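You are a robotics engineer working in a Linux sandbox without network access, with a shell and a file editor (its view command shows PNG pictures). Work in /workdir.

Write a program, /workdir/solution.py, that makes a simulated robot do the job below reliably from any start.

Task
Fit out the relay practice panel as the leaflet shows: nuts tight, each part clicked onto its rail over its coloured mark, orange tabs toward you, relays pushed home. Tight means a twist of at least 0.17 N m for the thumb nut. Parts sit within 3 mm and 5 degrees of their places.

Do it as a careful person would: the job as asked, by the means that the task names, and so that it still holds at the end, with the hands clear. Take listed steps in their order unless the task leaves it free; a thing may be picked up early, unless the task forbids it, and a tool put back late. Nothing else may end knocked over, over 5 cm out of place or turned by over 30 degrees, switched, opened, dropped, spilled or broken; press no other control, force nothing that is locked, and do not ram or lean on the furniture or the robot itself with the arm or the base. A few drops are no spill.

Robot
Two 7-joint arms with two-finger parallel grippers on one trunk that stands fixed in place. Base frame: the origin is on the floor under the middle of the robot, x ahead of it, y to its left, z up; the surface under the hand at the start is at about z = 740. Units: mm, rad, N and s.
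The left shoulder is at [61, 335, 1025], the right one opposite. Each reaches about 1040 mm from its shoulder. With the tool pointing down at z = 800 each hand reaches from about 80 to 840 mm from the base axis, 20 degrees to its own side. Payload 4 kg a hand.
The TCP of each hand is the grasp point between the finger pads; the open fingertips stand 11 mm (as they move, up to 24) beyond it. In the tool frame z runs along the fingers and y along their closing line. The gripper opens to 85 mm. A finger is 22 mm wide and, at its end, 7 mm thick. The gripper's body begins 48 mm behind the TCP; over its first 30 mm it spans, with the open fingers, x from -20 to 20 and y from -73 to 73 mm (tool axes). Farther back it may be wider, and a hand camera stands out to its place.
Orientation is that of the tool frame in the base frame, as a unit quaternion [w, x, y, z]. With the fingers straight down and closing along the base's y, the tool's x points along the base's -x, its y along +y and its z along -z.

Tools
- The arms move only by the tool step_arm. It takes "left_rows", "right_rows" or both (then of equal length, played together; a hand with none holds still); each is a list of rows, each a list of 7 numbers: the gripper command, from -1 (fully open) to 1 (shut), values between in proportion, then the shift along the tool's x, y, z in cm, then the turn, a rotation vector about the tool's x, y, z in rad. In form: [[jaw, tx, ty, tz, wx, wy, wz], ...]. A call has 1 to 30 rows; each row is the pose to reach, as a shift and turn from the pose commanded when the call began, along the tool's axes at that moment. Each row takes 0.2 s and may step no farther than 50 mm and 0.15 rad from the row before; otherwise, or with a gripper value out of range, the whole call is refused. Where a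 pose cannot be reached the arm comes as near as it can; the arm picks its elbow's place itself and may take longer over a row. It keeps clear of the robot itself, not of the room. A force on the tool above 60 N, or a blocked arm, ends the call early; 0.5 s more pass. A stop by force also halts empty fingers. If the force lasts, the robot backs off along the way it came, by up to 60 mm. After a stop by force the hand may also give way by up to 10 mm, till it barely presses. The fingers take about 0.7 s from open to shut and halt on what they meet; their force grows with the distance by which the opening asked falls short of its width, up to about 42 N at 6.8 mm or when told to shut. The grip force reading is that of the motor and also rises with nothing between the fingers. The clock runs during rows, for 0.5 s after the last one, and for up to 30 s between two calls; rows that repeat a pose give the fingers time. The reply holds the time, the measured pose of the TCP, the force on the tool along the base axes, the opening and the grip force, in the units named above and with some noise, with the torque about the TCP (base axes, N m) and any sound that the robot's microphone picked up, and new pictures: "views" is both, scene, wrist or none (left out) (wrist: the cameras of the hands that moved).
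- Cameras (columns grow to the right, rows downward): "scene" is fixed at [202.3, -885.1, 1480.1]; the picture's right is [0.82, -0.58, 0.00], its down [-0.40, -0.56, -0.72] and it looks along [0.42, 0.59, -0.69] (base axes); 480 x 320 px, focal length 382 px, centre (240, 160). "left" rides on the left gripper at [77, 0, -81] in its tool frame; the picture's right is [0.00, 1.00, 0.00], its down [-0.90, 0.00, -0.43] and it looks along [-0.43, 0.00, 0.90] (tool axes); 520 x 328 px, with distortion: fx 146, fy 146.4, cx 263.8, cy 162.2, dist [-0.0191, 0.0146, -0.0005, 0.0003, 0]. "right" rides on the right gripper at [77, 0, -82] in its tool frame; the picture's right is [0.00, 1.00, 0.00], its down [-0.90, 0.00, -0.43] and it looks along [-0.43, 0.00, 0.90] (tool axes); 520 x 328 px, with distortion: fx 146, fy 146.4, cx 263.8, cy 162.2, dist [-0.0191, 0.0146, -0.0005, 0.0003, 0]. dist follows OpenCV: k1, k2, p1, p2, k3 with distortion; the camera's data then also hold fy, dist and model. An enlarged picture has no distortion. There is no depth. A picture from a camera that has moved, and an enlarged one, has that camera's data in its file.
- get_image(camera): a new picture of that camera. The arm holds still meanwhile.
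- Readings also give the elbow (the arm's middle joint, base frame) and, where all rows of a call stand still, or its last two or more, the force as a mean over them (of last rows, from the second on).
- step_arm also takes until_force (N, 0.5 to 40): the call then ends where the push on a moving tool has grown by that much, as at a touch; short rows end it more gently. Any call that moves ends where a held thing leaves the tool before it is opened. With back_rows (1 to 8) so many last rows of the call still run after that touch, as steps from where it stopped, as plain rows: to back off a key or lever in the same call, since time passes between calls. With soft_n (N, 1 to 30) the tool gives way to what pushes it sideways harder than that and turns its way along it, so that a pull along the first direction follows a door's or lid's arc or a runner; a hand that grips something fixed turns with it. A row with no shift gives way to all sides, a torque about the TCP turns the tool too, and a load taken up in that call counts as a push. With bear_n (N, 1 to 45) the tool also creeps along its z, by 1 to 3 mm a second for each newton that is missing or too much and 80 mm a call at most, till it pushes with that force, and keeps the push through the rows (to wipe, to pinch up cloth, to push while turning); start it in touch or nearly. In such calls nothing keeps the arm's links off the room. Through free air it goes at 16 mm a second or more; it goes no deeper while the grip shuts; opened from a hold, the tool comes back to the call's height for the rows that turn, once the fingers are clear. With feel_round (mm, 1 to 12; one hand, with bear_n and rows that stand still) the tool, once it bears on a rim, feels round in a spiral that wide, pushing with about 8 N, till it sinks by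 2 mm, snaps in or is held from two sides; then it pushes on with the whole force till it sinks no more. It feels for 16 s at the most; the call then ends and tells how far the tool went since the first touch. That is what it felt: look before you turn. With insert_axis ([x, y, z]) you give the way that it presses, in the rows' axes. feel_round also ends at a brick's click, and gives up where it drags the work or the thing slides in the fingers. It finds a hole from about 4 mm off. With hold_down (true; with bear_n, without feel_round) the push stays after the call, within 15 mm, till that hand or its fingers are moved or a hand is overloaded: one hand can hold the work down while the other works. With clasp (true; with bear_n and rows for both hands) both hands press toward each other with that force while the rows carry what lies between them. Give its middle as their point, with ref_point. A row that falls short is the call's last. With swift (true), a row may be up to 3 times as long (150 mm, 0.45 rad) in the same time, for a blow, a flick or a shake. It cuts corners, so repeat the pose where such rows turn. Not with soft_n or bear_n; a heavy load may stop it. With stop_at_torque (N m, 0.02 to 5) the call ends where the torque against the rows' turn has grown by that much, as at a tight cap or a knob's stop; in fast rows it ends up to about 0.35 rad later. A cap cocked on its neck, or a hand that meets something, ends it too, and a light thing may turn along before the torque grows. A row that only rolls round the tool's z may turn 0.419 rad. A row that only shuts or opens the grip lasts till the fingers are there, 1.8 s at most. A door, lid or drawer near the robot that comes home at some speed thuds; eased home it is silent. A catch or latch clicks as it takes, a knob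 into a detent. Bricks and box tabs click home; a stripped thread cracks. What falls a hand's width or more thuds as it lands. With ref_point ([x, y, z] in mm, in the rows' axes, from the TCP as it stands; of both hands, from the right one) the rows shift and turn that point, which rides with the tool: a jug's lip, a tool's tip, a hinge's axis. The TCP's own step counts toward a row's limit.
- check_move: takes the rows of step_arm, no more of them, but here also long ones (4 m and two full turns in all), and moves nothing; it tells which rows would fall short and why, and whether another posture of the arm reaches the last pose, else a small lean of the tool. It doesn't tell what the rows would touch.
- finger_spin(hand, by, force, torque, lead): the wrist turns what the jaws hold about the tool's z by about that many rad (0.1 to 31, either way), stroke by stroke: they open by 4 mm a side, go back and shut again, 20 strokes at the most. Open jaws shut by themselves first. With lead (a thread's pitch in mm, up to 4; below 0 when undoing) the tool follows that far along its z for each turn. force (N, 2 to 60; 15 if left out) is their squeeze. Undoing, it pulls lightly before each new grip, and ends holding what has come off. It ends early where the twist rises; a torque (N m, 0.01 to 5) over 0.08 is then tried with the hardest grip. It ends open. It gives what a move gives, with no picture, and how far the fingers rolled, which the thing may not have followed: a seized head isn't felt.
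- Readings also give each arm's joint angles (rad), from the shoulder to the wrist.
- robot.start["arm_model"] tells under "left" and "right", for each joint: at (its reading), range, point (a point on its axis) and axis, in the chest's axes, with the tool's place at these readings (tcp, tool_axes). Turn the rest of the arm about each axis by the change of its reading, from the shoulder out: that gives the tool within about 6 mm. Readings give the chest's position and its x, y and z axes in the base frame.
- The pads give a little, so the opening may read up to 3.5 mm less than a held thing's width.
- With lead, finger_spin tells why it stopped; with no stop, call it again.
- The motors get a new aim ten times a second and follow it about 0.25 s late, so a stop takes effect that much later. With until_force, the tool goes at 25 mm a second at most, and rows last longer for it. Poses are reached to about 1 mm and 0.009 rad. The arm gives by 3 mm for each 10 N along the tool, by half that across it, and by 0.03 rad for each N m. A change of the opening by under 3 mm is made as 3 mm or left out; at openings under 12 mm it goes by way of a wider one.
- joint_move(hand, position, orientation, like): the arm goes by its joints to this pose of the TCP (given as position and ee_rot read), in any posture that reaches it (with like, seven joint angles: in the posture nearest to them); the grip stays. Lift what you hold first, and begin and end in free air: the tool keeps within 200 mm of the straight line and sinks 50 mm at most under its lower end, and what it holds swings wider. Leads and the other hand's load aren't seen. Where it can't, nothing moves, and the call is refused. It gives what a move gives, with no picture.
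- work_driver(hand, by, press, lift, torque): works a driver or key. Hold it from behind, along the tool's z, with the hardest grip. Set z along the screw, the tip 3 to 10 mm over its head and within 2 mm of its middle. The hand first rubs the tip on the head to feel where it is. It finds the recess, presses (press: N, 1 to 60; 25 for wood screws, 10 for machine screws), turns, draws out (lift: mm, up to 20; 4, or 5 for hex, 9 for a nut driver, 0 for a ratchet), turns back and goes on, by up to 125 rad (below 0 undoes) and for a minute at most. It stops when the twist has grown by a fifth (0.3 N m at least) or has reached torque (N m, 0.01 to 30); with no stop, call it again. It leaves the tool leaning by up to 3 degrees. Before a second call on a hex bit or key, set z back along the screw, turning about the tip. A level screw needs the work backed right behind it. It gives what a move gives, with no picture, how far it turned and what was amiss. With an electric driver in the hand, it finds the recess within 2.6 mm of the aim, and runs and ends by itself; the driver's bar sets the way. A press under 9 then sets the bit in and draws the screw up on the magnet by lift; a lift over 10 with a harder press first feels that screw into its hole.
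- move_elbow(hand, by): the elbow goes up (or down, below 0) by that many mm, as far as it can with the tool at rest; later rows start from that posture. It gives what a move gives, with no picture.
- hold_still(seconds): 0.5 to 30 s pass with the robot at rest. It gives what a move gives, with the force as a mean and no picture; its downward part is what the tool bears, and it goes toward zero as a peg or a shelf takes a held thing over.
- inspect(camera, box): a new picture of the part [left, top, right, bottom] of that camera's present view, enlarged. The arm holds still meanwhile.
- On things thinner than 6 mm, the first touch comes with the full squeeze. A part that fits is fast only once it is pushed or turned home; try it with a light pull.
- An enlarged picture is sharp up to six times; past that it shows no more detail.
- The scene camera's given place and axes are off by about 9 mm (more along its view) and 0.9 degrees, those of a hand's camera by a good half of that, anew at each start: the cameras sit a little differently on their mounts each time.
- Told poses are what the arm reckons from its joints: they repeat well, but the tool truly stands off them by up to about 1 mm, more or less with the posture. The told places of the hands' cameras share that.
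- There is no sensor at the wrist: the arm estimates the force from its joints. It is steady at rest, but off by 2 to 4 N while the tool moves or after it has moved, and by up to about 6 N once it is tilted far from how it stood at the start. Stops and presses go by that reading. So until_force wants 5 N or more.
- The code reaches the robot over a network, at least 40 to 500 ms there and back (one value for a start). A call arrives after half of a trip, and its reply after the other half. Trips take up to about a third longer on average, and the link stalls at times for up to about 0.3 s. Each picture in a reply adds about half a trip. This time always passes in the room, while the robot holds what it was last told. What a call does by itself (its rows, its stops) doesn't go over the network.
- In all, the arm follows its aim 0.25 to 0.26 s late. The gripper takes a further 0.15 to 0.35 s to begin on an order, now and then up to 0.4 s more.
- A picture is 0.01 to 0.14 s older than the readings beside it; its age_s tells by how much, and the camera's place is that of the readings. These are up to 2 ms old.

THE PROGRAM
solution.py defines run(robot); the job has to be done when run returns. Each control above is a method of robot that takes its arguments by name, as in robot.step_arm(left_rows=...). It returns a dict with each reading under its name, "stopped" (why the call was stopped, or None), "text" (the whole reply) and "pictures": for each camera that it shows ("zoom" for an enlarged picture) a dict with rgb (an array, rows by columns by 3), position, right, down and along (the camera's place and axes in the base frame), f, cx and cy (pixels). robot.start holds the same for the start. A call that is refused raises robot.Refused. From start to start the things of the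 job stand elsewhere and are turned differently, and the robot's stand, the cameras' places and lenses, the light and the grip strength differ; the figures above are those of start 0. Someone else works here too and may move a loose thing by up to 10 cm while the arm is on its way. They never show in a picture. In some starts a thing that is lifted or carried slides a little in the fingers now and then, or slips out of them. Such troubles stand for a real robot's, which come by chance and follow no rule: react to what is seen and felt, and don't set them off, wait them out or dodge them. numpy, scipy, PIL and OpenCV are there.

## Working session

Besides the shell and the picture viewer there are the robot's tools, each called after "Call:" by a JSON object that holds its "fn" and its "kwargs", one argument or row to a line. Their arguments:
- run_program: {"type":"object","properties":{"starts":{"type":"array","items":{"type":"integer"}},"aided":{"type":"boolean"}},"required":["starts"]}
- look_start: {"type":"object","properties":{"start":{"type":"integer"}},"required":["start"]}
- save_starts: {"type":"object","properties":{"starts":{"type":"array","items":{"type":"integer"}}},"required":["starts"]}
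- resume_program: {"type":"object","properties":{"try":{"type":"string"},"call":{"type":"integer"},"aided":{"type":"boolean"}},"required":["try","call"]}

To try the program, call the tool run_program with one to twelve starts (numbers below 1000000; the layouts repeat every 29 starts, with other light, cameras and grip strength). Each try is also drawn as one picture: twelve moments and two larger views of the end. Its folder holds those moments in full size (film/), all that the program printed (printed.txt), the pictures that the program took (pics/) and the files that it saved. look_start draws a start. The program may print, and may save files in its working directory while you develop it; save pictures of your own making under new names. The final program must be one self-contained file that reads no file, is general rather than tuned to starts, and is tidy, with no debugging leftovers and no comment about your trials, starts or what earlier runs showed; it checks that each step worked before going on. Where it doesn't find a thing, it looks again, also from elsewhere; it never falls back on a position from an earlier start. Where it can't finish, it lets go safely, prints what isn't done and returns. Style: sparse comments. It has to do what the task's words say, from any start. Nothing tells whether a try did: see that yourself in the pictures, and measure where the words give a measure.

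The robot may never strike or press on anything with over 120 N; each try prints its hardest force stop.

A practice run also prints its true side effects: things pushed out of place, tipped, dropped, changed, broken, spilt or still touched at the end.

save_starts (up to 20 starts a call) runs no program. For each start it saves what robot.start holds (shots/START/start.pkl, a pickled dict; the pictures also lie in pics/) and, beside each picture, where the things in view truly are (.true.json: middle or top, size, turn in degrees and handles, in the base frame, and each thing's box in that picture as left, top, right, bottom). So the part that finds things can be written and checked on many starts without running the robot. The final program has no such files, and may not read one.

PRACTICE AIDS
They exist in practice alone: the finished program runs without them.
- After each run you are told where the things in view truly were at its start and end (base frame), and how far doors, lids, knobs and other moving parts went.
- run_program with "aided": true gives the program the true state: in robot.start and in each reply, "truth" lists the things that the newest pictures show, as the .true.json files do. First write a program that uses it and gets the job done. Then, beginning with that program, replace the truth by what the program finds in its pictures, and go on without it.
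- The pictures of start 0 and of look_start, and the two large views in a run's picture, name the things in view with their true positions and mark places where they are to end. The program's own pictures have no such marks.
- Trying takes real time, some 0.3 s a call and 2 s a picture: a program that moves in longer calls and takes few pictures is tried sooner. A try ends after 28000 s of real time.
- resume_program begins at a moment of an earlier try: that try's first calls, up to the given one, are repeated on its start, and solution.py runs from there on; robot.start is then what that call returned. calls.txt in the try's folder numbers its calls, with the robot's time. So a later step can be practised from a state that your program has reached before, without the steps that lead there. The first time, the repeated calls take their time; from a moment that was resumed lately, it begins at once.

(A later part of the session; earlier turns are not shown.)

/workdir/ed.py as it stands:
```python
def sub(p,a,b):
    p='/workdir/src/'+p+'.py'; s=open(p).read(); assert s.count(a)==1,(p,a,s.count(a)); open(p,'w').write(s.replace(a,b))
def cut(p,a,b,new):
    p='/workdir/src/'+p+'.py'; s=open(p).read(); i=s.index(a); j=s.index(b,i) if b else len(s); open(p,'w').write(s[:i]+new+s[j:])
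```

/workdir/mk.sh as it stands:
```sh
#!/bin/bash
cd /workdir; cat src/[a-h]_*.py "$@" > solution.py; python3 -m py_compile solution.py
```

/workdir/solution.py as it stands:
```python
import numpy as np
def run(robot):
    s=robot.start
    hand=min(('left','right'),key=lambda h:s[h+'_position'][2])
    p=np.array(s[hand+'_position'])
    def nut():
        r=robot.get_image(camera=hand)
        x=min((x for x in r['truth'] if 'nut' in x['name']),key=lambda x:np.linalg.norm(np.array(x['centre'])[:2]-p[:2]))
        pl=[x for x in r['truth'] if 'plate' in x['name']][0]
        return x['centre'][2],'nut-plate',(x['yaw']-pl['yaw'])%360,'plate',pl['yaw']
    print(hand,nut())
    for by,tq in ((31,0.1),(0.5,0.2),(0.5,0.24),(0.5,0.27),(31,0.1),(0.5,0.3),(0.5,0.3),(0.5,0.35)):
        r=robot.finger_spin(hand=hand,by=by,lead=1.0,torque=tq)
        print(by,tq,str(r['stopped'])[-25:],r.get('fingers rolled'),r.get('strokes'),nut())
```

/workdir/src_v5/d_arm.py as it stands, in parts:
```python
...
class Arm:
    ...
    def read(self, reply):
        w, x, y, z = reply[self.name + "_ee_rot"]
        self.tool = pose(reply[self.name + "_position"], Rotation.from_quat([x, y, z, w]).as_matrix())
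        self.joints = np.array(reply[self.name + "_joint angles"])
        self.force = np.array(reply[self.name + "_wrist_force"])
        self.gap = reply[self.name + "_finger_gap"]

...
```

```bash
cd /workdir && ./mk.sh && wc solution.py && python3 - <<'EOF'
import ast,re,collections
s=open('/workdir/solution.py').read(); t=ast.parse(s)
w=collections.Counter(re.findall(r'\w+',s))
names=set()
for n in ast.walk(t):
    if isinstance(n,(ast.FunctionDef,ast.ClassDef)): names.add(n.name)
    if isinstance(n,ast.Name) and isinstance(n.ctx,ast.Store): names.add(n.id)
    if isinstance(n,ast.Attribute) and isinstance(n.ctx,ast.Store): names.add(n.attr)
    if isinstance(n,ast.alias): names.add((n.asname or n.name))
    if isinstance(n,ast.arg): names.add(n.arg)
print('once',[n for n in names if w[n]<2])
print('long',[(i+1,len(l)) for i,l in enumerate(s.split('\n')) if len(l)>122])
EOF
grep -n "bear_n\|print(\|open(" solution.py; grep -n "#" solution.py | grep -v -- "-----"; sed -n 76,205p src/b_shapes.py | head -130
```

```text
  2161  12572 105029 solution.py
once []
long [(303, 125), (1211, 124)]
795:            self.aim = self.tool if reply["stopped"] or short or "bear_n" in options else batch[-1]
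1084:def footprint(items, margin=0.0):
1275:        rest = (mask & ~footprint([thing.body for thing in found], 17)).astype(np.float32)
1459:        leaflet = find_leaflet((clutter > 0.7) & (depth_in(self.top) > 3) & ~footprint(self.panel(), 15))
1465:        shown = (depth_in(self.top) > 3) & ~np.isnan(clutter) & ~footprint(known, 6)
1487:            mask &= ~footprint([patch, thing.body] if thing else [patch], 9)
1604:        free = np.minimum(depth_in(~footprint(self.obstacles(without))), depth_in(self.top) - 45)
1711:        blocked = footprint(self.fixtures + [thing.body for thing in self.loose])
2158:        print(f"Stopped: {trouble}. Not done:", "; ".join(name for name, _ in jobs))
2160:        print("The panel is fitted out.")
261:# x, y, half width and half length of the coloured marks
1326:        self.fitted = []  # poses in the plate's frame
1561:Hold = collections.namedtuple("Hold", "cost arm grip frame room")  # frame: the pose of the part
1562:HAND_OVER, SET_ASIDE = 3.0, 12.0  # costs, on the scale of the grips' costs
1876:        # Unless the part has plainly slid, the earlier pictures of this grip have a say too.
1934:THREAD = 5.8  # how far a nut runs down its stud
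1935:FACING = -PI / 2  # the plate's heading with the orange tabs toward the robot
1974:        # A terminal block comes down a little apart from its neighbour.
1988:        # What the camera tells worst is how far the part is from it, so further tries vary that.
2087:        # A nut that is snug gets a short turn only, as the loose plate might turn along.
                        other.distance(apply(inv(relative), shape.skin)).min())
    return least


@functools.lru_cache(1)
def assembly(*things):
    """The plate with these things on it, as one shape."""
    solids = [apply(thing.frame, solid) for thing in things for solid in thing.shape.solids]
    return Shape(PLATE.solids + solids, PLATE.lines, pitch=6)


def room(bodies, obstacles):
    return min(clearance(*body, obstacles) for body in bodies)


def lowest(bodies):
    return min(apply(frame, shape.corners)[:, 2].min() for shape, frame in bodies)


def prism(half_x, profile):
    return np.array([(x, y, z) for x in (-half_x, half_x) for y, z in profile], float)


def slab(half_x, half_y, z0, z1):
    return box(-half_x, half_x, -half_y, half_y, z0, z1)


def cylinder(radius, z0, z1, x=0.0, y=0.0):
    return np.vstack([ring(radius, z0, x, y), ring(radius, z1, x, y)])


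def both_ends(solid):
    return [solid, solid * (1, -1, 1)]


def feet(half_x, half_y):
    return both_ends(prism(half_x, [(18.2, FOOT), (18.2, 3), (20.5, 0), (half_y, 0), (half_y, FOOT)]))


def screws(radius, z, xs, y):
    return [line for x in xs for end in (-y, y) for line in loop(ring(radius, z, x, end, n=8))]


def base_shape(half_x, lines=()):
    grooves = [((-10, y, SOCKET), (10, y, SOCKET)) for y in (-13.1, 13.1)]
    return Shape(feet(half_x, 36.9) + [slab(half_x, 36.9, FOOT, 16.8), slab(half_x, 26, 16.8, 26.8),
                                       slab(half_x, 15, 26.8, SOCKET), box(-5, 5, -43, -36.9, 1.2, 3.6)],
                 grooves + list(lines))


def finger_reach(gap):
    """How far the fingertips stand beyond the TCP."""
    return np.sqrt(57.5 ** 2 - (gap / 2 - 5.7) ** 2) - 33


@functools.lru_cache(None)
def gripper_shape(gap):
    y, z = gap / 2, finger_reach(gap)
    pad = box(-11, 11, y, y + 7.5, z - 38, z)
    finger = prism(11, [(y + 7, z - 16), (y + 12, z - 22), (y + 15, z - 38), (y + 7, z - 38)])
    links = prism(19.6, [(y + 1, z - 38), (y + 15, z - 36), (y + 31.5, z - 47), (62 + y * 0.28, -60),
                         (68, -72 - gap / 4), (7, -95), (5, -72)])
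    return Shape(both_ends(pad) + both_ends(finger) + both_ends(links), pitch=4)


def hand(gap, tool):
    return [(gripper_shape(round(gap)), tool), (PALM, tool), (WRIST, tool)]


PALM = Shape([slab(38, 43, -145, -64)], pitch=5)
WRIST = Shape([np.vstack([box(55, 100, -22, 22, -115, -70), box(30, 31, -12, 12, -135, -110)]),
               box(-62, 80, -46, 46, -180, -140), box(-62, -38, -20, 20, -140, -90), slab(46, 46, -350, -180)], pitch=6)

TABLE = 740.0
FOOT = 7.7
SOCKET = 28.8
PLATE_TOP = 20.0
STRIP = 3.0
STUD_TOP = 20.0
STUD_X, RAIL_Y = 108.0, 47.0
PIN_X, PIN_ROWS = 6.6, np.array([-6.9, 0.3, 5.3, 9.4])
PIN_LENGTH = 6.0
REST_TOP = 16.0

# x, y, half width and half length of the coloured marks
MARKS = {
    "circuit breaker": [(-70, RAIL_Y, 9, 40)],
    "earth bar": [(66, RAIL_Y, 8, 33)],
    "red block": [(-19.6, RAIL_Y, 6, 33)],
    "grey block": [(-6.5, RAIL_Y, 6, 33), (6.5, RAIL_Y, 6, 33)],
    "blue block": [(19.6, RAIL_Y, 6, 33)],
    "narrow black base": [(-68, -RAIL_Y, 11.5, 37)],
    "blue base": [(-25, -RAIL_Y, 11.5, 37)],
    "wide black base": [(21, -RAIL_Y, 15, 37)],
    "grey base": [(68, -RAIL_Y, 15, 37)],
}
STUDS = list(itertools.product((-STUD_X, STUD_X), (RAIL_Y, -RAIL_Y)))
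DOT_PITCH = 5.5
DOTS = np.array([(i, j, 0) for i in range(-21, 22) for j in range(-16, 17)]) * DOT_PITCH

PLATE = Shape([slab(125, 100, -PLATE_TOP, 0)] + both_ends(box(-120, 120, RAIL_Y - 12, RAIL_Y + 12, 0, STRIP)),
              [line for marks in MARKS.values() for mark in marks for line in loop(rectangle(*mark, 0))], pitch=4)
STUD = Shape([slab(3, 3, 0, STUD_TOP)])
SLOT = [(x + 6.5 * np.sign(x), y, 0) for x, y, _ in apply(turn(z=PI / 10 + 0.01), ring(2.5, 0, n=10))]
RAIL = Shape([slab(118, 13.5, 0, 1)] + both_ends(box(-118, 118, 12.5, 13.5, 1, 6.5))
             + both_ends(box(-118, 118, 12.5, 17.5, 6.5, 7.5)),
             [line for z in (0, 1) for x in (-STUD_X, STUD_X) for line in loop(ring(4, z, x))]
             + [line for z in (0, 1) for x in range(-75, 76, 25) for line in loop(apply(shift(x, 0, z), SLOT))], pitch=5)
NUT = Shape([cylinder(6.8, 0, 8.4), np.vstack([ring(11.4, 8.4), ring(11.3, 18)])],
            loop(ring(3.3, 18, n=16)) + loop(ring(4.1, 0, n=16)),
            texture=[*zip(ring(11.5, 10), ring(11.5, 16.5)), *zip(ring(6.9, 1.5, n=12), ring(6.9, 7, n=12))])
BREAKER = Shape(feet(8.75, 40) + [slab(8.75, 40, FOOT, 49.6), slab(8.75, 22.3, 49.6, 67.8),
                                  box(-5.8, 5.8, -15.6, -8.2, 67.8, 76.5)],
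                loop(rectangle(0, 15, 7.5, 3.2, 67.8)) + screws(4.5, 49.6, [0], 31))
EARTH_BAR = Shape(feet(7.9, 28.2) + [slab(7.9, 28.2, FOOT, 25.3), slab(4.5, 25.9, 25.3, 35.7)],
                  [line for y in (4.35, 13.05, 21.75) for line in screws(3.6, 35.7, [0], y)])
BLOCK = Shape(feet(6, 25) + [prism(6, [(s * y, z) for s in (-1, 1) for y, z in ((25, FOOT), (25, 33.8), (17, 45.9))])])
NARROW_BASE = base_shape(11.25)
WIDE_BASE = base_shape(14.6, screws(2.9, 26.8, (-10.5, -3.5, 3.5, 10.5), 20.5) + screws(2.9, 16.8, (-7, 0, 7), 31.5))
AMBER_RELAY = Shape([slab(10.55, 13.4, 0, 35.5)], pitch=1.5)
CLEAR_RELAY = Shape([slab(10.3, 13.25, 0, 35.5)],
                    loop(rectangle(0, 0, 10.3, 13.25, 6.2)) + loop(rectangle(0, 10.55, 9.3, 2.6, 35.5))
                    + 3 * [line for x in (-6.1, 6.1) for line in loop(rectangle(x, 10.9, 1.1, 0.85, 35.5))], pitch=1.5)
TIMER = Shape([slab(10.65, 13.75, 0, 45.6), cylinder(8.2, 45.6, 50.6, y=-4)], loop(rectangle(0, 10, 9, 2.5, 45.6)), 1.5)
CHANNEL = Shape([slab(114.5, 20, 0, 5)] + both_ends(box(-114.5, 114.5, 11, 20, 5, 11)), pitch=5)
RAIL_REST = Shape([box(x - 6, x + 6, -62, 62, 0, REST_TOP) for x in (-70, 70)] + [slab(64, 6, 0, 6)], pitch=5)
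LEAFLET = Shape([prism(210, [(0, 0), (148, 260), (160, 254), (15, 0)])[:, (1, 0, 2)], box(0, 190, -210, 210, 0, 3)], pitch=5)
```

```bash
cd /workdir && ls && wc -l src/*.py solution.py && grep -n 'bear_n' src/*.py
```

```text
__pycache__
cal0.pkl
dry.py
ed.py
g1.py
g10.py
g11.py
g12.py
g13.py
g14.py
g15.py
g16.py
g17.py
g18.py
g19.py
g2.py
g20.py
g21.py
g22.py
g3.py
g4.py
g5.py
g6.py
g7.py
g8.py
g9.py
h1.py
h10.py
h11.py
h12.py
h13.py
h2.py
h3.py
h4.py
h5.py
h6.py
h7.py
h8.py
h9.py
i1.py
i2.py
i3.py
i4.py
i5.py
i6.py
i7.py
i8.py
j1.py
j2.py
j3.py
j4.py
j5.py
j6.py
j7.py
j8.py
k1.py
k2.py
k3.py
k4.py
k5.py
k6.py
lg.sh
mk.sh
off.py
pics
runs
sheet.py
shots
solution.py
src
src_v1
src_v2
src_v3
src_v4
src_v5
start0
tr.py
tr.sh
v
   101 src/a_geom.py
   202 src/b_shapes.py
   337 src/c_vision.py
   219 src/d_arm.py
   207 src/d_kinds.py
    60 src/dev.py
    30 src/e1.py
   243 src/e_survey.py
   247 src/f_bench.py
   192 src/g_plan.py
   413 src/h_work.py
    38 src/kin.py
    89 src/t_base.py
    26 src/t_collect.py
    31 src/t_drop.py
    25 src/t_e1.py
    32 src/t_e2.py
    20 src/t_e3.py
     9 src/t_e4.py
    32 src/t_e5.py
    40 src/t_e6.py
   131 src/t_log.py
     6 src/t_run.py
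     6 src/t_s1.py
    17 src/t_torque.py
  2161 solution.py
  4914 total
src/d_arm.py:155:            self.aim = self.tool if reply["stopped"] or short or "bear_n" in options else batch[-1]
```

```bash
cd /workdir && cat mk.sh && cat src/d_arm.py && awk 'length>130{print FILENAME": "FNR": "length}' src/[a-h]_*.py
```

```text
#!/bin/bash
cd /workdir; cat src/[a-h]_*.py "$@" > solution.py; python3 -m py_compile solution.py


# ---------------------------------------------------------------- arms

DOWN = turn(y=PI)
OPEN = 85.0


def floats(values):
    return [float(v) for v in values]


class Chain:
    """Kinematics of one arm."""

    def __init__(self, start, name):
        model = start["arm_model"][name]
        chest = pose(start["chest position"], np.array(start["chest axes"]).T)
        self.zero = np.array(model["at"])
        self.low, self.high = np.array(model["range"]).T
        self.points = apply(chest, model["point"])
        self.axes = unit(np.array(model["axis"]) @ chest[:3, :3].T)
        self.tool = chest @ pose(model["tcp"], np.array(model["tool_axes"]).T)
        self.shoulder = self.points[1]
        self.wrist = apply(inv(self.tool), self.points[5])
        self.shortest, self.longest = 260, np.linalg.norm(np.diff(self.points[1::2], axis=0), axis=1).sum() - 12

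    def forward(self, joints):
        frame, points, axes = np.eye(4), np.zeros((7, 3)), np.zeros((7, 3))
        for i, (point, axis) in enumerate(zip(self.points, self.axes)):
            points[i], axes[i] = frame[:3, :3] @ point + frame[:3, 3], frame[:3, :3] @ axis
            frame[:3, :3] = frame[:3, :3] @ rotation(axis * (joints[i] - self.zero[i]))
            frame[:3, 3] = points[i] - frame[:3, :3] @ point
        return frame @ self.tool, points, axes

    def stretch(self, target):
        return np.linalg.norm(apply(target, self.wrist) - self.shoulder)

    def spans(self, target):
        return self.shortest < self.stretch(target) < self.longest

    def drawn_in(self, target):
        """A tool pose, shifted just enough to lie within the arm's span."""
        stretch = self.stretch(target)
        outward = unit(apply(target, self.wrist) - self.shoulder)
        return pose(outward * (np.clip(stretch, self.shortest, self.longest) - stretch)) @ target

    def descend(self, target, joints, elbow):
        joints = np.array(joints, float)
        for _ in range(40):
            tool, points, axes = self.forward(joints)
            miss = np.r_[(target - tool)[:3, 3] / 400, rotvec(target[:3, :3] @ tool[:3, :3].T), elbow - joints[2]]
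            if abs(miss).max() < 1e-3:
                return wrap(joints)
            slope = np.vstack([np.cross(axes, tool[:3, 3] - points).T / 400, axes.T, np.eye(7)[2]])
            step = np.linalg.solve(slope.T @ slope + 1e-3 * np.eye(7), slope.T @ miss)
            joints += step * min(1, 0.6 / (abs(step[:6]).max() + 1e-9))
            joints[3] = max(joints[3], 0.15)
        return None

    def solve(self, target):
        """Joint angles for a tool pose with the elbow up and room at every joint, or None."""
        if not self.spans(target):
            return None
        for elbow in (-0.5, -0.9, -0.1, -1.3, 0.3):
            joints = self.descend(target, (0, 0.7, elbow, 1.4, 0.3, 1.1, 0), elbow)
            if joints is None:
                continue
            flipped = wrap(joints * (1, 1, 1, 1, 1, -1, 1) + (0, 0, 0, 0, PI, 0, PI))
            joints = flipped if joints[5] < 0 else joints
            room = np.minimum(joints - self.low, self.high - joints)
            if (room > (0.15, 0.15, 0.15, 0.08, 0.2, 0.08, 0.15)).all() and joints[5] > 0.25 and joints[1] < 1.45:
                return joints
        return None


class Arm:
    """One arm with its gripper and camera."""

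    def __init__(self, robot, name):
        self.robot, self.name = robot, name
        self.side = 1 if name == "left" else -1
        self.chain = Chain(robot.start, name)
        self.read(robot.start)
        self.aim = self.tool
        self.asked = OPEN
        self.lens = robot.start["pictures"][name]
        self.mount = inv(self.tool) @ told_pose(self.lens)
        self.mount_error = np.eye(4)
        self.wood = np.zeros(3)
        self.home = shift(400, self.side * 450, 1030) @ turn(z=self.side * 1.5) @ DOWN
        self.load = self.grip = None
        self.clicked = False

    @property
    def held(self):
        return self.tool @ inv(self.grip.tool)

    def bodies(self, tool):
        """The hand at a pose, with what it holds."""
        held = [(self.load.shape, tool @ inv(self.grip.tool))] if self.load else []
        return hand(max(self.gap, self.asked), tool) + held

    def reaches(self, tool):
        return self.side * tool[1, 3] > -260 and self.chain.solve(tool) is not None

    def eased(self, tool, pivot=None):
        """A tool pose, leant just enough to lie within the arm's length."""
        pivot = tool[:3, 3] if pivot is None else pivot
        axis = unit(np.cross(pivot - self.chain.shoulder, Z))
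        leant = (pose(pivot, rotation(axis * lean)) @ pose(-pivot) @ tool for lean in np.arange(0, 1, 0.02))
        return next(filter(self.chain.spans, leant), tool)

    def route(self, target, joints, curve, detour):
        """Rows to a target, turning as the joints would. curve: 0 is a straight line, 1 the joints' own arc."""
        ends = ((self.joints, self.aim), (joints, target))
        errors = [offset(self.chain.forward(angles)[0], tool) for angles, tool in ends]
        rows = [self.aim, self.aim]
        for k in np.linspace(0, 1, 241):
            turned = self.chain.forward(mix(self.joints, joints, k))[0] @ nudge(mix(*errors, k))
            place = mix(mix(self.aim, target, k), turned, curve)[:3, 3] + min(1, 5 * k, 5 - 5 * k) * np.array(detour)
            row = self.chain.drawn_in(pose(place, turned[:3, :3]))
            if (np.array(apart(rows[-2], row)) < (46, 0.14)).all():
                rows.pop()
            rows.append(row)
        return rows[1:]

    def read(self, reply):
        w, x, y, z = reply[self.name + "_ee_rot"]
        self.tool = pose(reply[self.name + "_position"], Rotation.from_quat([x, y, z, w]).as_matrix())
        self.joints = np.array(reply[self.name + "_joint angles"])
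        self.force = np.array(reply[self.name + "_wrist_force"])
        self.gap = reply[self.name + "_finger_gap"]

    def call(self, control, **arguments):
        try:
            reply = getattr(self.robot, control)(**arguments)
        except self.robot.Refused as refusal:
            raise Trouble(f"{control} was refused: {refusal}") from refusal
        if self.name + "_position" in reply:
            self.read(reply)
        self.clicked |= any(sound in reply["text"] for sound in ("snap", "click"))
        return reply

    def rest(self, seconds=0.5):
        return self.call("hold_still", seconds=seconds)

    def play(self, poses, **options):
        jaw = 1 - 2 * self.asked / OPEN
        for first in range(0, len(poses), 30):
            batch = poses[first:first + 30]
            rows = [floats([jaw, *offset(self.aim, p) / (10, 10, 10, 1, 1, 1)]) for p in batch]
            reply = self.call("step_arm", **{self.name + "_rows": rows}, **options)
            short = "out of reach" in reply["text"]
            self.aim = self.tool if reply["stopped"] or short or "bear_n" in options else batch[-1]
            if short and apart(self.tool, batch[-1])[0] > 3 and not reply["stopped"]:
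                raise Trouble(f"the {self.name} arm fell short")
            if reply["stopped"]:
                break
        return reply

    def move(self, poses):
        """Plays rows that should meet nothing."""
        reply = self.play(poses)
        if reply["stopped"]:
            raise Trouble(f"the {self.name} arm stopped: {reply['stopped']}")
        return reply

    def line(self, target, speed):
        six = offset(self.aim, target)
        n = int(max(np.linalg.norm(six[:3]) / (0.2 * speed), np.linalg.norm(six[3:]) / 0.12)) + 1
        return [self.aim @ nudge(six * (k + 1) / n) for k in range(n)]

    def glide(self, target, speed=100.0):
        return self.move(self.line(target, speed))

    def feel(self, target, force=9.0):
        """Creeps toward a pose, aiming off by as much as the arm now lags; tells whether it touched something."""
        return bool(self.play(self.line(target @ inv(self.tool) @ self.aim, 20), until_force=force)["stopped"])

    def approach(self, *targets):
        """Creeps through poses where nothing should be touched."""
        for target in targets:
            if self.feel(target) and apart(self.tool, target)[0] > 2:
                raise Trouble(f"the {self.name} hand met something")

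    def rise(self, by):
        return self.move([self.eased(row) for row in self.line(shift(z=by) @ self.aim, 90)])

    def swing(self, target):
        x, y, z, w = Rotation.from_matrix(target[:3, :3]).as_quat()
        reply = self.call("joint_move", hand=self.name, position=floats(target[:3, 3]),
                          orientation=floats((w, x, y, z)), like=floats(self.chain.solve(target)))
        self.aim = self.tool if reply["stopped"] else target
        return reply

    def set_gap(self, gap):
        self.asked = float(np.clip(gap, 0, OPEN))
        return self.play([self.aim] * 2)

    def look(self, point, radius, blockers=()):
        """An enlarged picture that shows radius mm around a point."""
        local = apply(inv(self.tool @ self.mount @ self.mount_error), point)
        depth = max(local[2], 30)
        size = np.array(self.lens["rgb"].shape[1::-1])
        high = np.clip(self.lens["f"] * radius * np.linalg.norm(local) / depth ** 2, size[1] / 12, size[1] / 2.1)
        half = size / size[1] * high
        middle = np.clip(self.lens["f"] * local[:2] / depth + (self.lens["cx"], self.lens["cy"]), half, size - half)
        reply = self.call("inspect", camera=self.name, box=floats([*(middle - half), *(middle + half)]))
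        picture = reply["pictures"]["zoom"]
        told = told_pose(picture)
        self.tool = told @ inv(self.mount)
        return View(picture, told @ self.mount_error, self.tool, [*hand(self.gap, self.tool)[:2], *blockers], self.wood)

    def viewpoint(self, point, distance, yaw, lean=0.0):
        """The tool pose, leaning forward by lean, that sees a point well clear of the fingers."""
        axes = turn(z=self.side * yaw) @ turn(y=-lean) @ DOWN
        sight = distance * np.array([0, -np.sin(0.3), np.cos(0.3)])
        return self.eased(pose(point - apply(axes @ self.mount, sight)) @ axes, np.array(point, float))
```

```bash
cd /workdir && cat src/h_work.py
```

```text
# ---------------------------------------------------------------- handling parts

HOVER = 95.0


class Handler(Planner):
    """Picks parts up, passes them from hand to hand and puts them down."""

    def __init__(self, robot):
        super().__init__(robot)
        self.last_place = np.array([500.0, 0, TABLE])
        self.chosen = []

    def persist(self, move, *arguments, tries=40):
        """Repeats a move until it tells that its aim is reached, recovering from mishaps on the way."""
        reason = "it did not work"
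        for _ in range(tries):
            try:
                if self.plate_lost:
                    self.search_plate()
                if move(*arguments):
                    return
            except (Trouble, ValueError) as trouble:
                reason = str(trouble)
                self.setbacks.update(self.chosen)
                self.recover()
        raise Trouble(reason)

    def recover(self):
        """Takes stock of the hands after a mishap and gets them clear."""
        for arm in self.arms:
            arm.rest()
            arm.aim = arm.tool
            if arm.load and arm.gap < 5:
                self.last_place, arm.load = arm.held[:3, 3], None
        for arm in sorted(self.arms, key=lambda arm: bool(arm.load)):
            other = self.other(arm)
            with contextlib.suppress(Trouble):
                if not arm.load and not arm.asked:
                    arm.set_gap(arm.gap + 10)
                if room(arm.bodies(arm.tool), other.bodies(other.tool)) < 25:
                    arm.glide(arm.tool @ BACK_OFF)
                elif arm.tool[2, 3] < TABLE + 150:
                    arm.rise(TABLE + 160 - arm.tool[2, 3])

    def fetch(self, step):
        for _ in range(4):
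            if self.missing():
                self.search(self.last_place)
            if things := [thing for thing in self.loose if thing.kind is step.kind]:
                break
        else:
            raise Lost(f"the {step.name} is not to be seen")
        strays = [thing for thing in things if clearance(*thing.body, self.panel()) < 8 and thing.middle[2] > TABLE + 16]
        way_on = self.ways(step, things[0].middle)
        options = [(self.best_pick(thing, way_on), thing) for thing in strays or things]
        if not any(hold for hold, _ in options):
            neighbours = [other for other in self.loose if clearance(*things[0].body, [other.body]) < 30]
            options = [(cheapest(self.picks(thing)), thing) for thing in neighbours]
        hold, thing = min(options, key=lambda option: option[0].cost if option[0] else np.inf, default=(None, None))
        if not hold:
            raise Trouble(f"the {step.name} cannot be taken hold of")
        self.chosen = [(hold.arm, hold.grip)]
        self.pick(thing, hold)

    def pick(self, thing, hold):
        arm, grip = hold.arm, hold.grip
        self.last_place = thing.middle
        arm.asked = min(grip.width + 9 + min(hold.room, 11), OPEN)
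        tool = hold.frame @ grip.tool
        up = unit(Z - tool[2, 1] * tool[:3, 1])
        hover = max((arm.eased(pose(40 * up + (0, aside, HOVER - 40)) @ tool) for aside in (0, -50, 50)),
                    key=lambda above: (arm.reaches(above), min(8, room(arm.bodies(above), self.fixtures))))
        self.travel(arm, hover)
        views = [arm.look(thing.middle, 105)]
        gone = [other for other in self.loose if is_gone(other, views)]
        if not gone:
            arm.glide(pose(40 * up) @ tool, 70)
            views.append(arm.look(thing.middle, thing.shape.radius + 8))
            gone = [thing] if is_gone(thing, views[1:]) else []
        if gone:
            self.loose = [other for other in self.loose if other not in gone]
            self.chosen = []
            raise Trouble("something has been moved")
        spread = ON_TABLE[:5] + (1e-4,) if thing.shape is NUT and abs(thing.frame[2, 2]) > 0.9 else ON_TABLE
        thing.frame = fit(*thing.body, views, spread)[0] @ inv(thing.frame) @ hold.frame
        tool = thing.frame @ grip.tool
        self.loose.remove(thing)
        arm.approach(pose(8 * up) @ tool, tool)
        self.take(arm, thing, grip)
        if arm.feel(shift(z=9) @ arm.tool):
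            self.let_go(arm)
            raise Trouble("the part is stuck")
        self.lift(arm, hover)
        self.check_load(arm)

    def lift(self, arm, hover):
        """Raises a part, away from the table's edge as soon as there is room."""
        straight, inward, obstacles = arm.line(hover, 60), self.inward(arm.load.middle), self.obstacles()
        for late, share in itertools.product((0, 0.3, 0.6), (1, 0.5)):
            rows = [shift(*inward * share * np.clip(1.7 * (k + 1) / len(straight) - late, 0, 1)) @ row
                    for k, row in enumerate(straight)]
            if all(arm.chain.spans(row) and room(arm.bodies(row), obstacles) > 10 for row in rows):
                return arm.move(rows)
        return arm.move(straight)

    def take(self, arm, thing, grip):
        """Shuts the fingers on a part, which squares it up between them."""
        arm.set_gap(0)
        if abs(arm.gap - grip.width) > 3.5:
            raise Trouble("the fingers did not shut on the part as they should")
        off = offset(thing.frame @ grip.tool, arm.tool) * (1, 0, 1, 0, 1, 0)
        arm.load, arm.grip = thing, dataclasses.replace(grip, tool=grip.tool @ nudge(off))
        thing.views = []

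    def check_load(self, arm, helper=None):
        """Measures how a part lies in the fingers; tells whether that is as it was.

        A second hand near by looks too, and the part's pose is then the one that suits both."""
        thing = arm.load
        middle, radius = apply(arm.held, thing.shape.middle), thing.shape.radius + 8
        views = [arm.look(middle, radius, hand(helper.gap, helper.tool) if helper else ())]
        if arm.gap < 5:
            raise Trouble("the part has slipped out")
        thing.frame, score = fit_in_hand(thing.shape, arm.held, views[0])
        # Unless the part has plainly slid, the earlier pictures of this grip have a say too.
        earlier = thing.views[-3:] if edge_score(thing.shape, arm.held, views) > 0.8 * score else []
        thing.views = [view.carried(arm.tool @ inv(view.tool)) for view in earlier] + views
        if earlier:
            thing.frame = max(thing.frame, arm.held, key=lambda frame: edge_score(thing.shape, frame, thing.views))
        if score < 0.3 or abs(arm.gap - arm.grip.width) > 4:
            thing.in_doubt = True
        if helper:
            views.append(helper.look(middle, radius, hand(arm.gap, arm.tool)))
        thing.orient(views)
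        moved = apart(arm.held @ pose(thing.shape.middle), thing.frame @ pose(thing.shape.middle))
        arm.grip = dataclasses.replace(arm.grip, tool=inv(thing.frame) @ arm.tool)
        if helper:
            thing.frame = fit(*thing.body, views, (20, 20, 20, 1e-4, 1e-4, 1e-4))[0]
        return moved[0] < 3 and moved[1] < 0.06 and not thing.in_doubt

    def hand_over(self, giver, hold):
        taker, thing = hold.arm, giver.load
        self.travel(giver, hold.frame @ giver.grip.tool)
        if not self.check_load(giver):
            return
        taker.asked = hold.grip.width + 14
        self.travel(taker, hold.frame @ hold.grip.tool @ BACK_OFF, alone=False)
        if not self.check_load(giver, taker):
            return
        tool = thing.frame @ hold.grip.tool
        taker.glide(tool @ shift(z=-35), 70)
        taker.approach(tool @ shift(z=-20), tool)
        self.take(taker, thing, hold.grip)
        giver.load = None
        giver.set_gap(giver.gap + 12)
        giver.glide(giver.aim @ BACK_OFF, 70)
        self.check_load(taker, giver)

    def set_aside(self, arm, way_on=None):
        """Puts a part down on the table, where it will be looked at afresh."""
        if not arm.load:
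            return True
        hold = self.lay_down(arm, way_on)
        if not hold:
            raise Trouble("there is no room to put the part down")
        tool = hold.frame @ arm.grip.tool
        self.travel(arm, arm.eased(shift(z=HOVER) @ tool))
        arm.glide(shift(z=50) @ tool, 70)
        arm.feel(shift(z=-8) @ tool, 6)
        self.last_place = apply(hold.frame, arm.load.shape.middle)
        self.let_go(arm)
        return True

    def let_go(self, arm):
        arm.load = None
        arm.set_gap(arm.gap + 9)
        arm.rise(HOVER)


# ---------------------------------------------------------------- doing the job

NUT_TORQUE = 0.3
THREAD = 5.8  # how far a nut runs down its stud
FACING = -PI / 2  # the plate's heading with the orange tabs toward the robot


class Fitter(Handler):
    """Works through the leaflet."""

    def fit_part(self, step):
        self.setbacks.clear()
        if step.kind.shape is NUT:
            self.draw_near()
        if not self.missing():
            self.persist(self.record, PLATE, self.plate, tries=3)
        self.persist(self.advance, step)
        if step.kind.shape is NUT:
            self.persist(self.tighten, self.fitted[-1], [], tries=12)

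    def advance(self, step):
        """Takes the next move toward fitting a part; tells whether it is on its seat."""
        arm = next((arm for arm in self.arms if arm.load), None)
        if not arm:
            self.fetch(step)
            return False
        arm.load.moves += 1
        arm.load.in_doubt |= arm.load.moves > 8
        way_on = self.ways(step, arm.tool[:3, 3]) if arm.load.kind is step.kind and not arm.load.in_doubt else None
        hold = way_on and way_on(arm, arm.grip)
        self.chosen = [(hold.arm, hold.grip)] if hold else []
        if not hold or hold.cost >= SET_ASIDE:
            self.set_aside(arm, way_on)
        elif hold.arm is not arm:
            self.hand_over(arm, hold)
        else:
            return self.seat(arm, inv(self.plate) @ hold.frame)
        return False

    def seat(self, arm, seat):
        thing = arm.load
        relay = pin_cue in thing.kind.cues
        clear = 21 if thing.shape in (RAIL, NUT) else 13
        # A terminal block comes down a little apart from its neighbour.
        aside = 4 if thing.shape is BLOCK else 0

        def tool(z, x=0.0):
            return self.plate @ shift(x, 0, z) @ seat @ arm.grip.tool

        def height():
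            return (inv(self.plate @ seat) @ arm.held)[2, 3]

        self.travel(arm, arm.eased(tool(HOVER, aside)))
        if not (self.find_plate(arm) and self.check_load(arm)):
            return False
        arm.glide(tool(55, aside), 70)
        arm.approach(tool(clear + 8, aside))
        # What the camera tells worst is how far the part is from it, so further tries vary that.
        for farther, wary in ((0, relay), (2, relay), (-2, relay), (0, False)):
            if not (self.find_plate(arm) and self.check_load(arm)):
                arm.rise(HOVER - clear)
                return False
            measured = arm.grip
            arm.grip = dataclasses.replace(measured, tool=measured.tool @ pose(farther * unit(arm.mount[:3, 3])))
            arm.clicked = False
            arm.feel(tool(clear + 4))
            arm.feel(tool(clear))
            unloaded = arm.force
            arm.feel(tool(-8), 6)
            if thing.shape in (RAIL, NUT):
                done = height() < (2.5 if thing.shape is RAIL else THREAD + 4) and arm.gap > 5
            else:
                done = height() < (8.3 if relay else 7) and self.push_home(arm, unloaded, wary)
            if done or self.lies_ready(arm, seat):
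                self.let_go(arm)
                return (done or self.press_on_top(arm, thing, seat)) and self.check_seat(arm, thing, seat)
            arm.grip = measured
            if arm.feel(tool(clear + 8)) and arm.gap > 5 and height() < 4:
                self.let_go(arm)
                return self.check_seat(arm, thing, seat)
        thing.refuse()
        raise Trouble("the part does not go home")

    def push_home(self, arm, unloaded, wary=False):
        """Presses down, harder and harder, until the part snaps in. wary: it should begin to yield well before that."""
        start = arm.tool[2, 3]
        for _ in range(14):
            load, sunk = arm.force - unloaded, start - arm.tool[2, 3]
            if arm.clicked or load[2] > (32 if wary and sunk < 0.8 else 50) or sunk > 6:
                break
            deeper = shift(*0.15 * load[:2], -min(4, (54 - load[2]) / 3)) @ arm.aim
            if arm.play(arm.line(deeper, 12) + [deeper])["stopped"]:
                break
        arm.play(arm.line(arm.tool, 30))
        return arm.clicked

    def lies_ready(self, arm, seat):
        """Whether the fingers have slid down a part that stands square on its seat."""
        if arm.load.shape in (RAIL, NUT) or (inv(self.plate @ seat) @ arm.held)[2, 3] > 0:
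            return False
        self.check_load(arm)
        self.find_plate(arm)
        off = offset(self.plate @ seat, arm.held)
        return (abs(off) < (1.5, 1.5, 6, 0.05, 0.05, 0.05)).all()

    def press_on_top(self, arm, thing, seat):
        """Pushes a part home with the shut fingers, clear of the breaker's lever."""
        spot = (0, 7, 67.8) if thing.shape is BREAKER else (0, 0, thing.shape.corners[:, 2].max())
        axes = (self.plate @ seat @ arm.grip.tool)[:3, :3]
        tip = -11 * np.clip(10 * axes[2, 0], -1, 1) * X + finger_reach(0) * Z
        self.last_place = apply(self.plate @ seat, spot)
        tool = pose(self.last_place - axes @ tip, axes)
        arm.set_gap(0)
        arm.glide(shift(z=22) @ tool, 70)
        arm.approach(shift(z=12) @ tool)
        unloaded = arm.force
        arm.feel(shift(z=-6) @ tool, 6)
        clicked = self.push_home(arm, unloaded)
        arm.rise(HOVER)
        return clicked

    def measure(self, arm, thing, spread, heights=(0,)):
        """How far a fitted part stands from its seat, and how well the picture bears that out."""
        self.find_plate(arm)
        seat = self.plate @ thing.frame
        view = arm.look(apply(seat, thing.shape.middle), thing.shape.radius + 8, self.panel(thing)[5:])
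        frame, score = best_of(fit(thing.shape, seat @ shift(z=z), [view], spread) for z in heights)
        return offset(seat, frame), score

    def check_seat(self, arm, thing, seat):
        thing.frame = seat
        self.fitted.append(thing)
        with contextlib.suppress(Trouble):
            off, score = self.measure(arm, thing, ON_TABLE, [THREAD if thing.shape is NUT else 0])
            if not arm.clicked and (score < 0.2 or np.linalg.norm(off[:2]) > 3):
                self.fitted.pop()
                self.last_place = (self.plate @ seat)[:3, 3]
        return thing in self.fitted

    def tighten(self, nut, rounds):
        """Grips a nut anew and spins it. It is tight when it is down and has twice resisted the full twist."""
        seat, obstacles = self.plate @ nut.frame, self.obstacles(nut)
        arms = sorted(self.arms, key=lambda arm: apart(arm.tool, seat)[0])
        holds = (self.hold(arm, grip, seat, obstacles, 0.06) for arm in arms
                 for grip in sorted(nut.kind.grips, key=lambda grip: apart(seat @ grip.tool, arm.tool)[1]))
        hold = next(filter(None, holds), None)
        if not hold:
            raise Trouble("the nut is out of reach")
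        arm = hold.arm
        arm.asked = hold.grip.width + 10
        self.travel(arm, shift(z=55) @ seat @ hold.grip.tool)
        off, _ = self.measure(arm, nut, (0.01, 0.01, 20, 1e-4, 1e-4, 1e-4), (0, 3, 6))
        height = np.clip(off[2], 0, THREAD)
        tool = self.plate @ nut.frame @ shift(z=height) @ hold.grip.tool
        arm.glide(shift(z=22) @ tool, 70)
        arm.approach(shift(z=10) @ tool, tool)
        # A nut that is snug gets a short turn only, as the loose plate might turn along.
        snug = height < 1.5 and any(rounds[-2:])
        reply = arm.call("finger_spin", hand=arm.name, by=0.4 if snug else 31, lead=1.0, torque=NUT_TORQUE)
        arm.aim = arm.tool
        arm.set_gap(hold.grip.width + 10)
        arm.rise(HOVER)
        rounds.append("rose to the torque" in str(reply["stopped"]))
        return snug and rounds[-1]

    def slide_plate(self, end_cost):
        """Slides and turns the plate over the table by one of its rails; tells whether it is as well as it can be."""
        path = self.slide_path(end_cost)
        left = apart(self.plate, path[-1])
        if left[0] < 5 and left[1] < 0.05:
            return True
        arm, handle, tools = self.stroke(path)
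        arm.asked = 46
        self.travel(arm, arm.eased(shift(z=HOVER) @ self.plate @ handle))
        if not self.find_plate(arm):
            return False
        arm.glide(shift(z=55) @ self.plate @ handle, 70)
        arm.approach(shift(z=25) @ self.plate @ handle, self.plate @ handle)
        arm.set_gap(0)
        try:
            if abs(arm.gap - 35) < 3.5:
                arm.move(tools)
        finally:
            self.plate = arm.tool @ inv(handle)
        self.let_go(arm)
        self.find_plate(arm)
        return False

    def draw_near(self):
        """Draws the plate in if a stud is beyond the reach of both hands."""
        def overreach(places, angle):
            studs = places[..., None, :] + np.array(STUDS) @ rotation(angle * Z)[:2, :2].T
            reach = np.minimum(*(np.linalg.norm(studs - arm.chain.shoulder[:2], axis=-1) for arm in self.arms))
            return np.maximum(reach.max(-1) - 685, 0)

        self.persist(lambda: overreach(self.plate[:2, 3], heading(self.plate)) < 18
                     or self.slide_plate(lambda places, angle: 3 * overreach(places, angle)), tries=8)

    def turn_to_face(self):
        def askew(angle):
            return abs(wrap(angle - FACING))

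        self.persist(lambda: askew(heading(self.plate)) < 0.06
                     or self.slide_plate(lambda places, angle: np.full(places.shape[:2], 2e4 * askew(angle))), tries=10)
        if askew(heading(self.plate)) > 0.15:
            raise Trouble("there is no room to turn the plate")

    def clear_hands(self):
        self.plate_lost = False
        for arm in self.arms:
            with contextlib.suppress(Trouble):
                self.persist(self.set_aside, arm, tries=3)
        for arm in self.arms:
            with contextlib.suppress(Trouble):
                self.park(arm)


def run(robot):
    fitter = Fitter(robot)
    jobs = [("find the parts", functools.partial(fitter.persist, fitter.survey, tries=3))]
    jobs += [(f"fit the {step.name}", functools.partial(fitter.fit_part, step)) for step in STEPS]
    jobs += [("turn the orange tabs toward the robot", fitter.turn_to_face)]
    try:
        while jobs:
            jobs[0][1]()
            jobs.pop(0)
    except (Trouble, Lost) as trouble:
        print(f"Stopped: {trouble}. Not done:", "; ".join(name for name, _ in jobs))
    else:
        print("The panel is fitted out.")
    fitter.clear_hands()
```

```bash
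cd /workdir && python3 - <<'E'
from ed import *
sub('d_arm', ' or short or "bear_n" in options else', ' or short else')
E
./mk.sh; awk 'length>120{print FNR": "length": "$0}' solution.py
```

```text
284: 121:              + [line for z in (0, 1) for x in range(-75, 76, 25) for line in loop(apply(shift(x, 0, z), SLOT))], pitch=5)
303: 125: LEAFLET = Shape([prism(210, [(0, 0), (148, 260), (160, 254), (15, 0)])[:, (1, 0, 2)], box(0, 190, -210, 210, 0, 3)], pitch=5)
999: 121:                             pinch(X, -Z, 42 * Z, 17.5) + pinch(Y, -Z, 53 * Z, 44.6, 1.5) + side_pinch(Y, X, 6, 63, 44.6),
1013: 121:         np.vstack([spots((-10.3, 0, 10.3), (-11, -3, 2.5, 11), (0, 3)), spots((-5, 5), (-13.25, 13.25), (3,))]), *DARK)),
1211: 124:     frames = [frame for slant in slants for frame in all_headings(shape, slant, place, place[2] + lowest([(shape, slant)]))]
1215: 121:             frame = max((pose(d * ray) @ frame for d in range(-20, 21, 4)), key=lambda f: edge_score(shape, f, views, 2))
1804: 121:         strays = [thing for thing in things if clearance(*thing.body, self.panel()) < 8 and thing.middle[2] > TABLE + 16]
```

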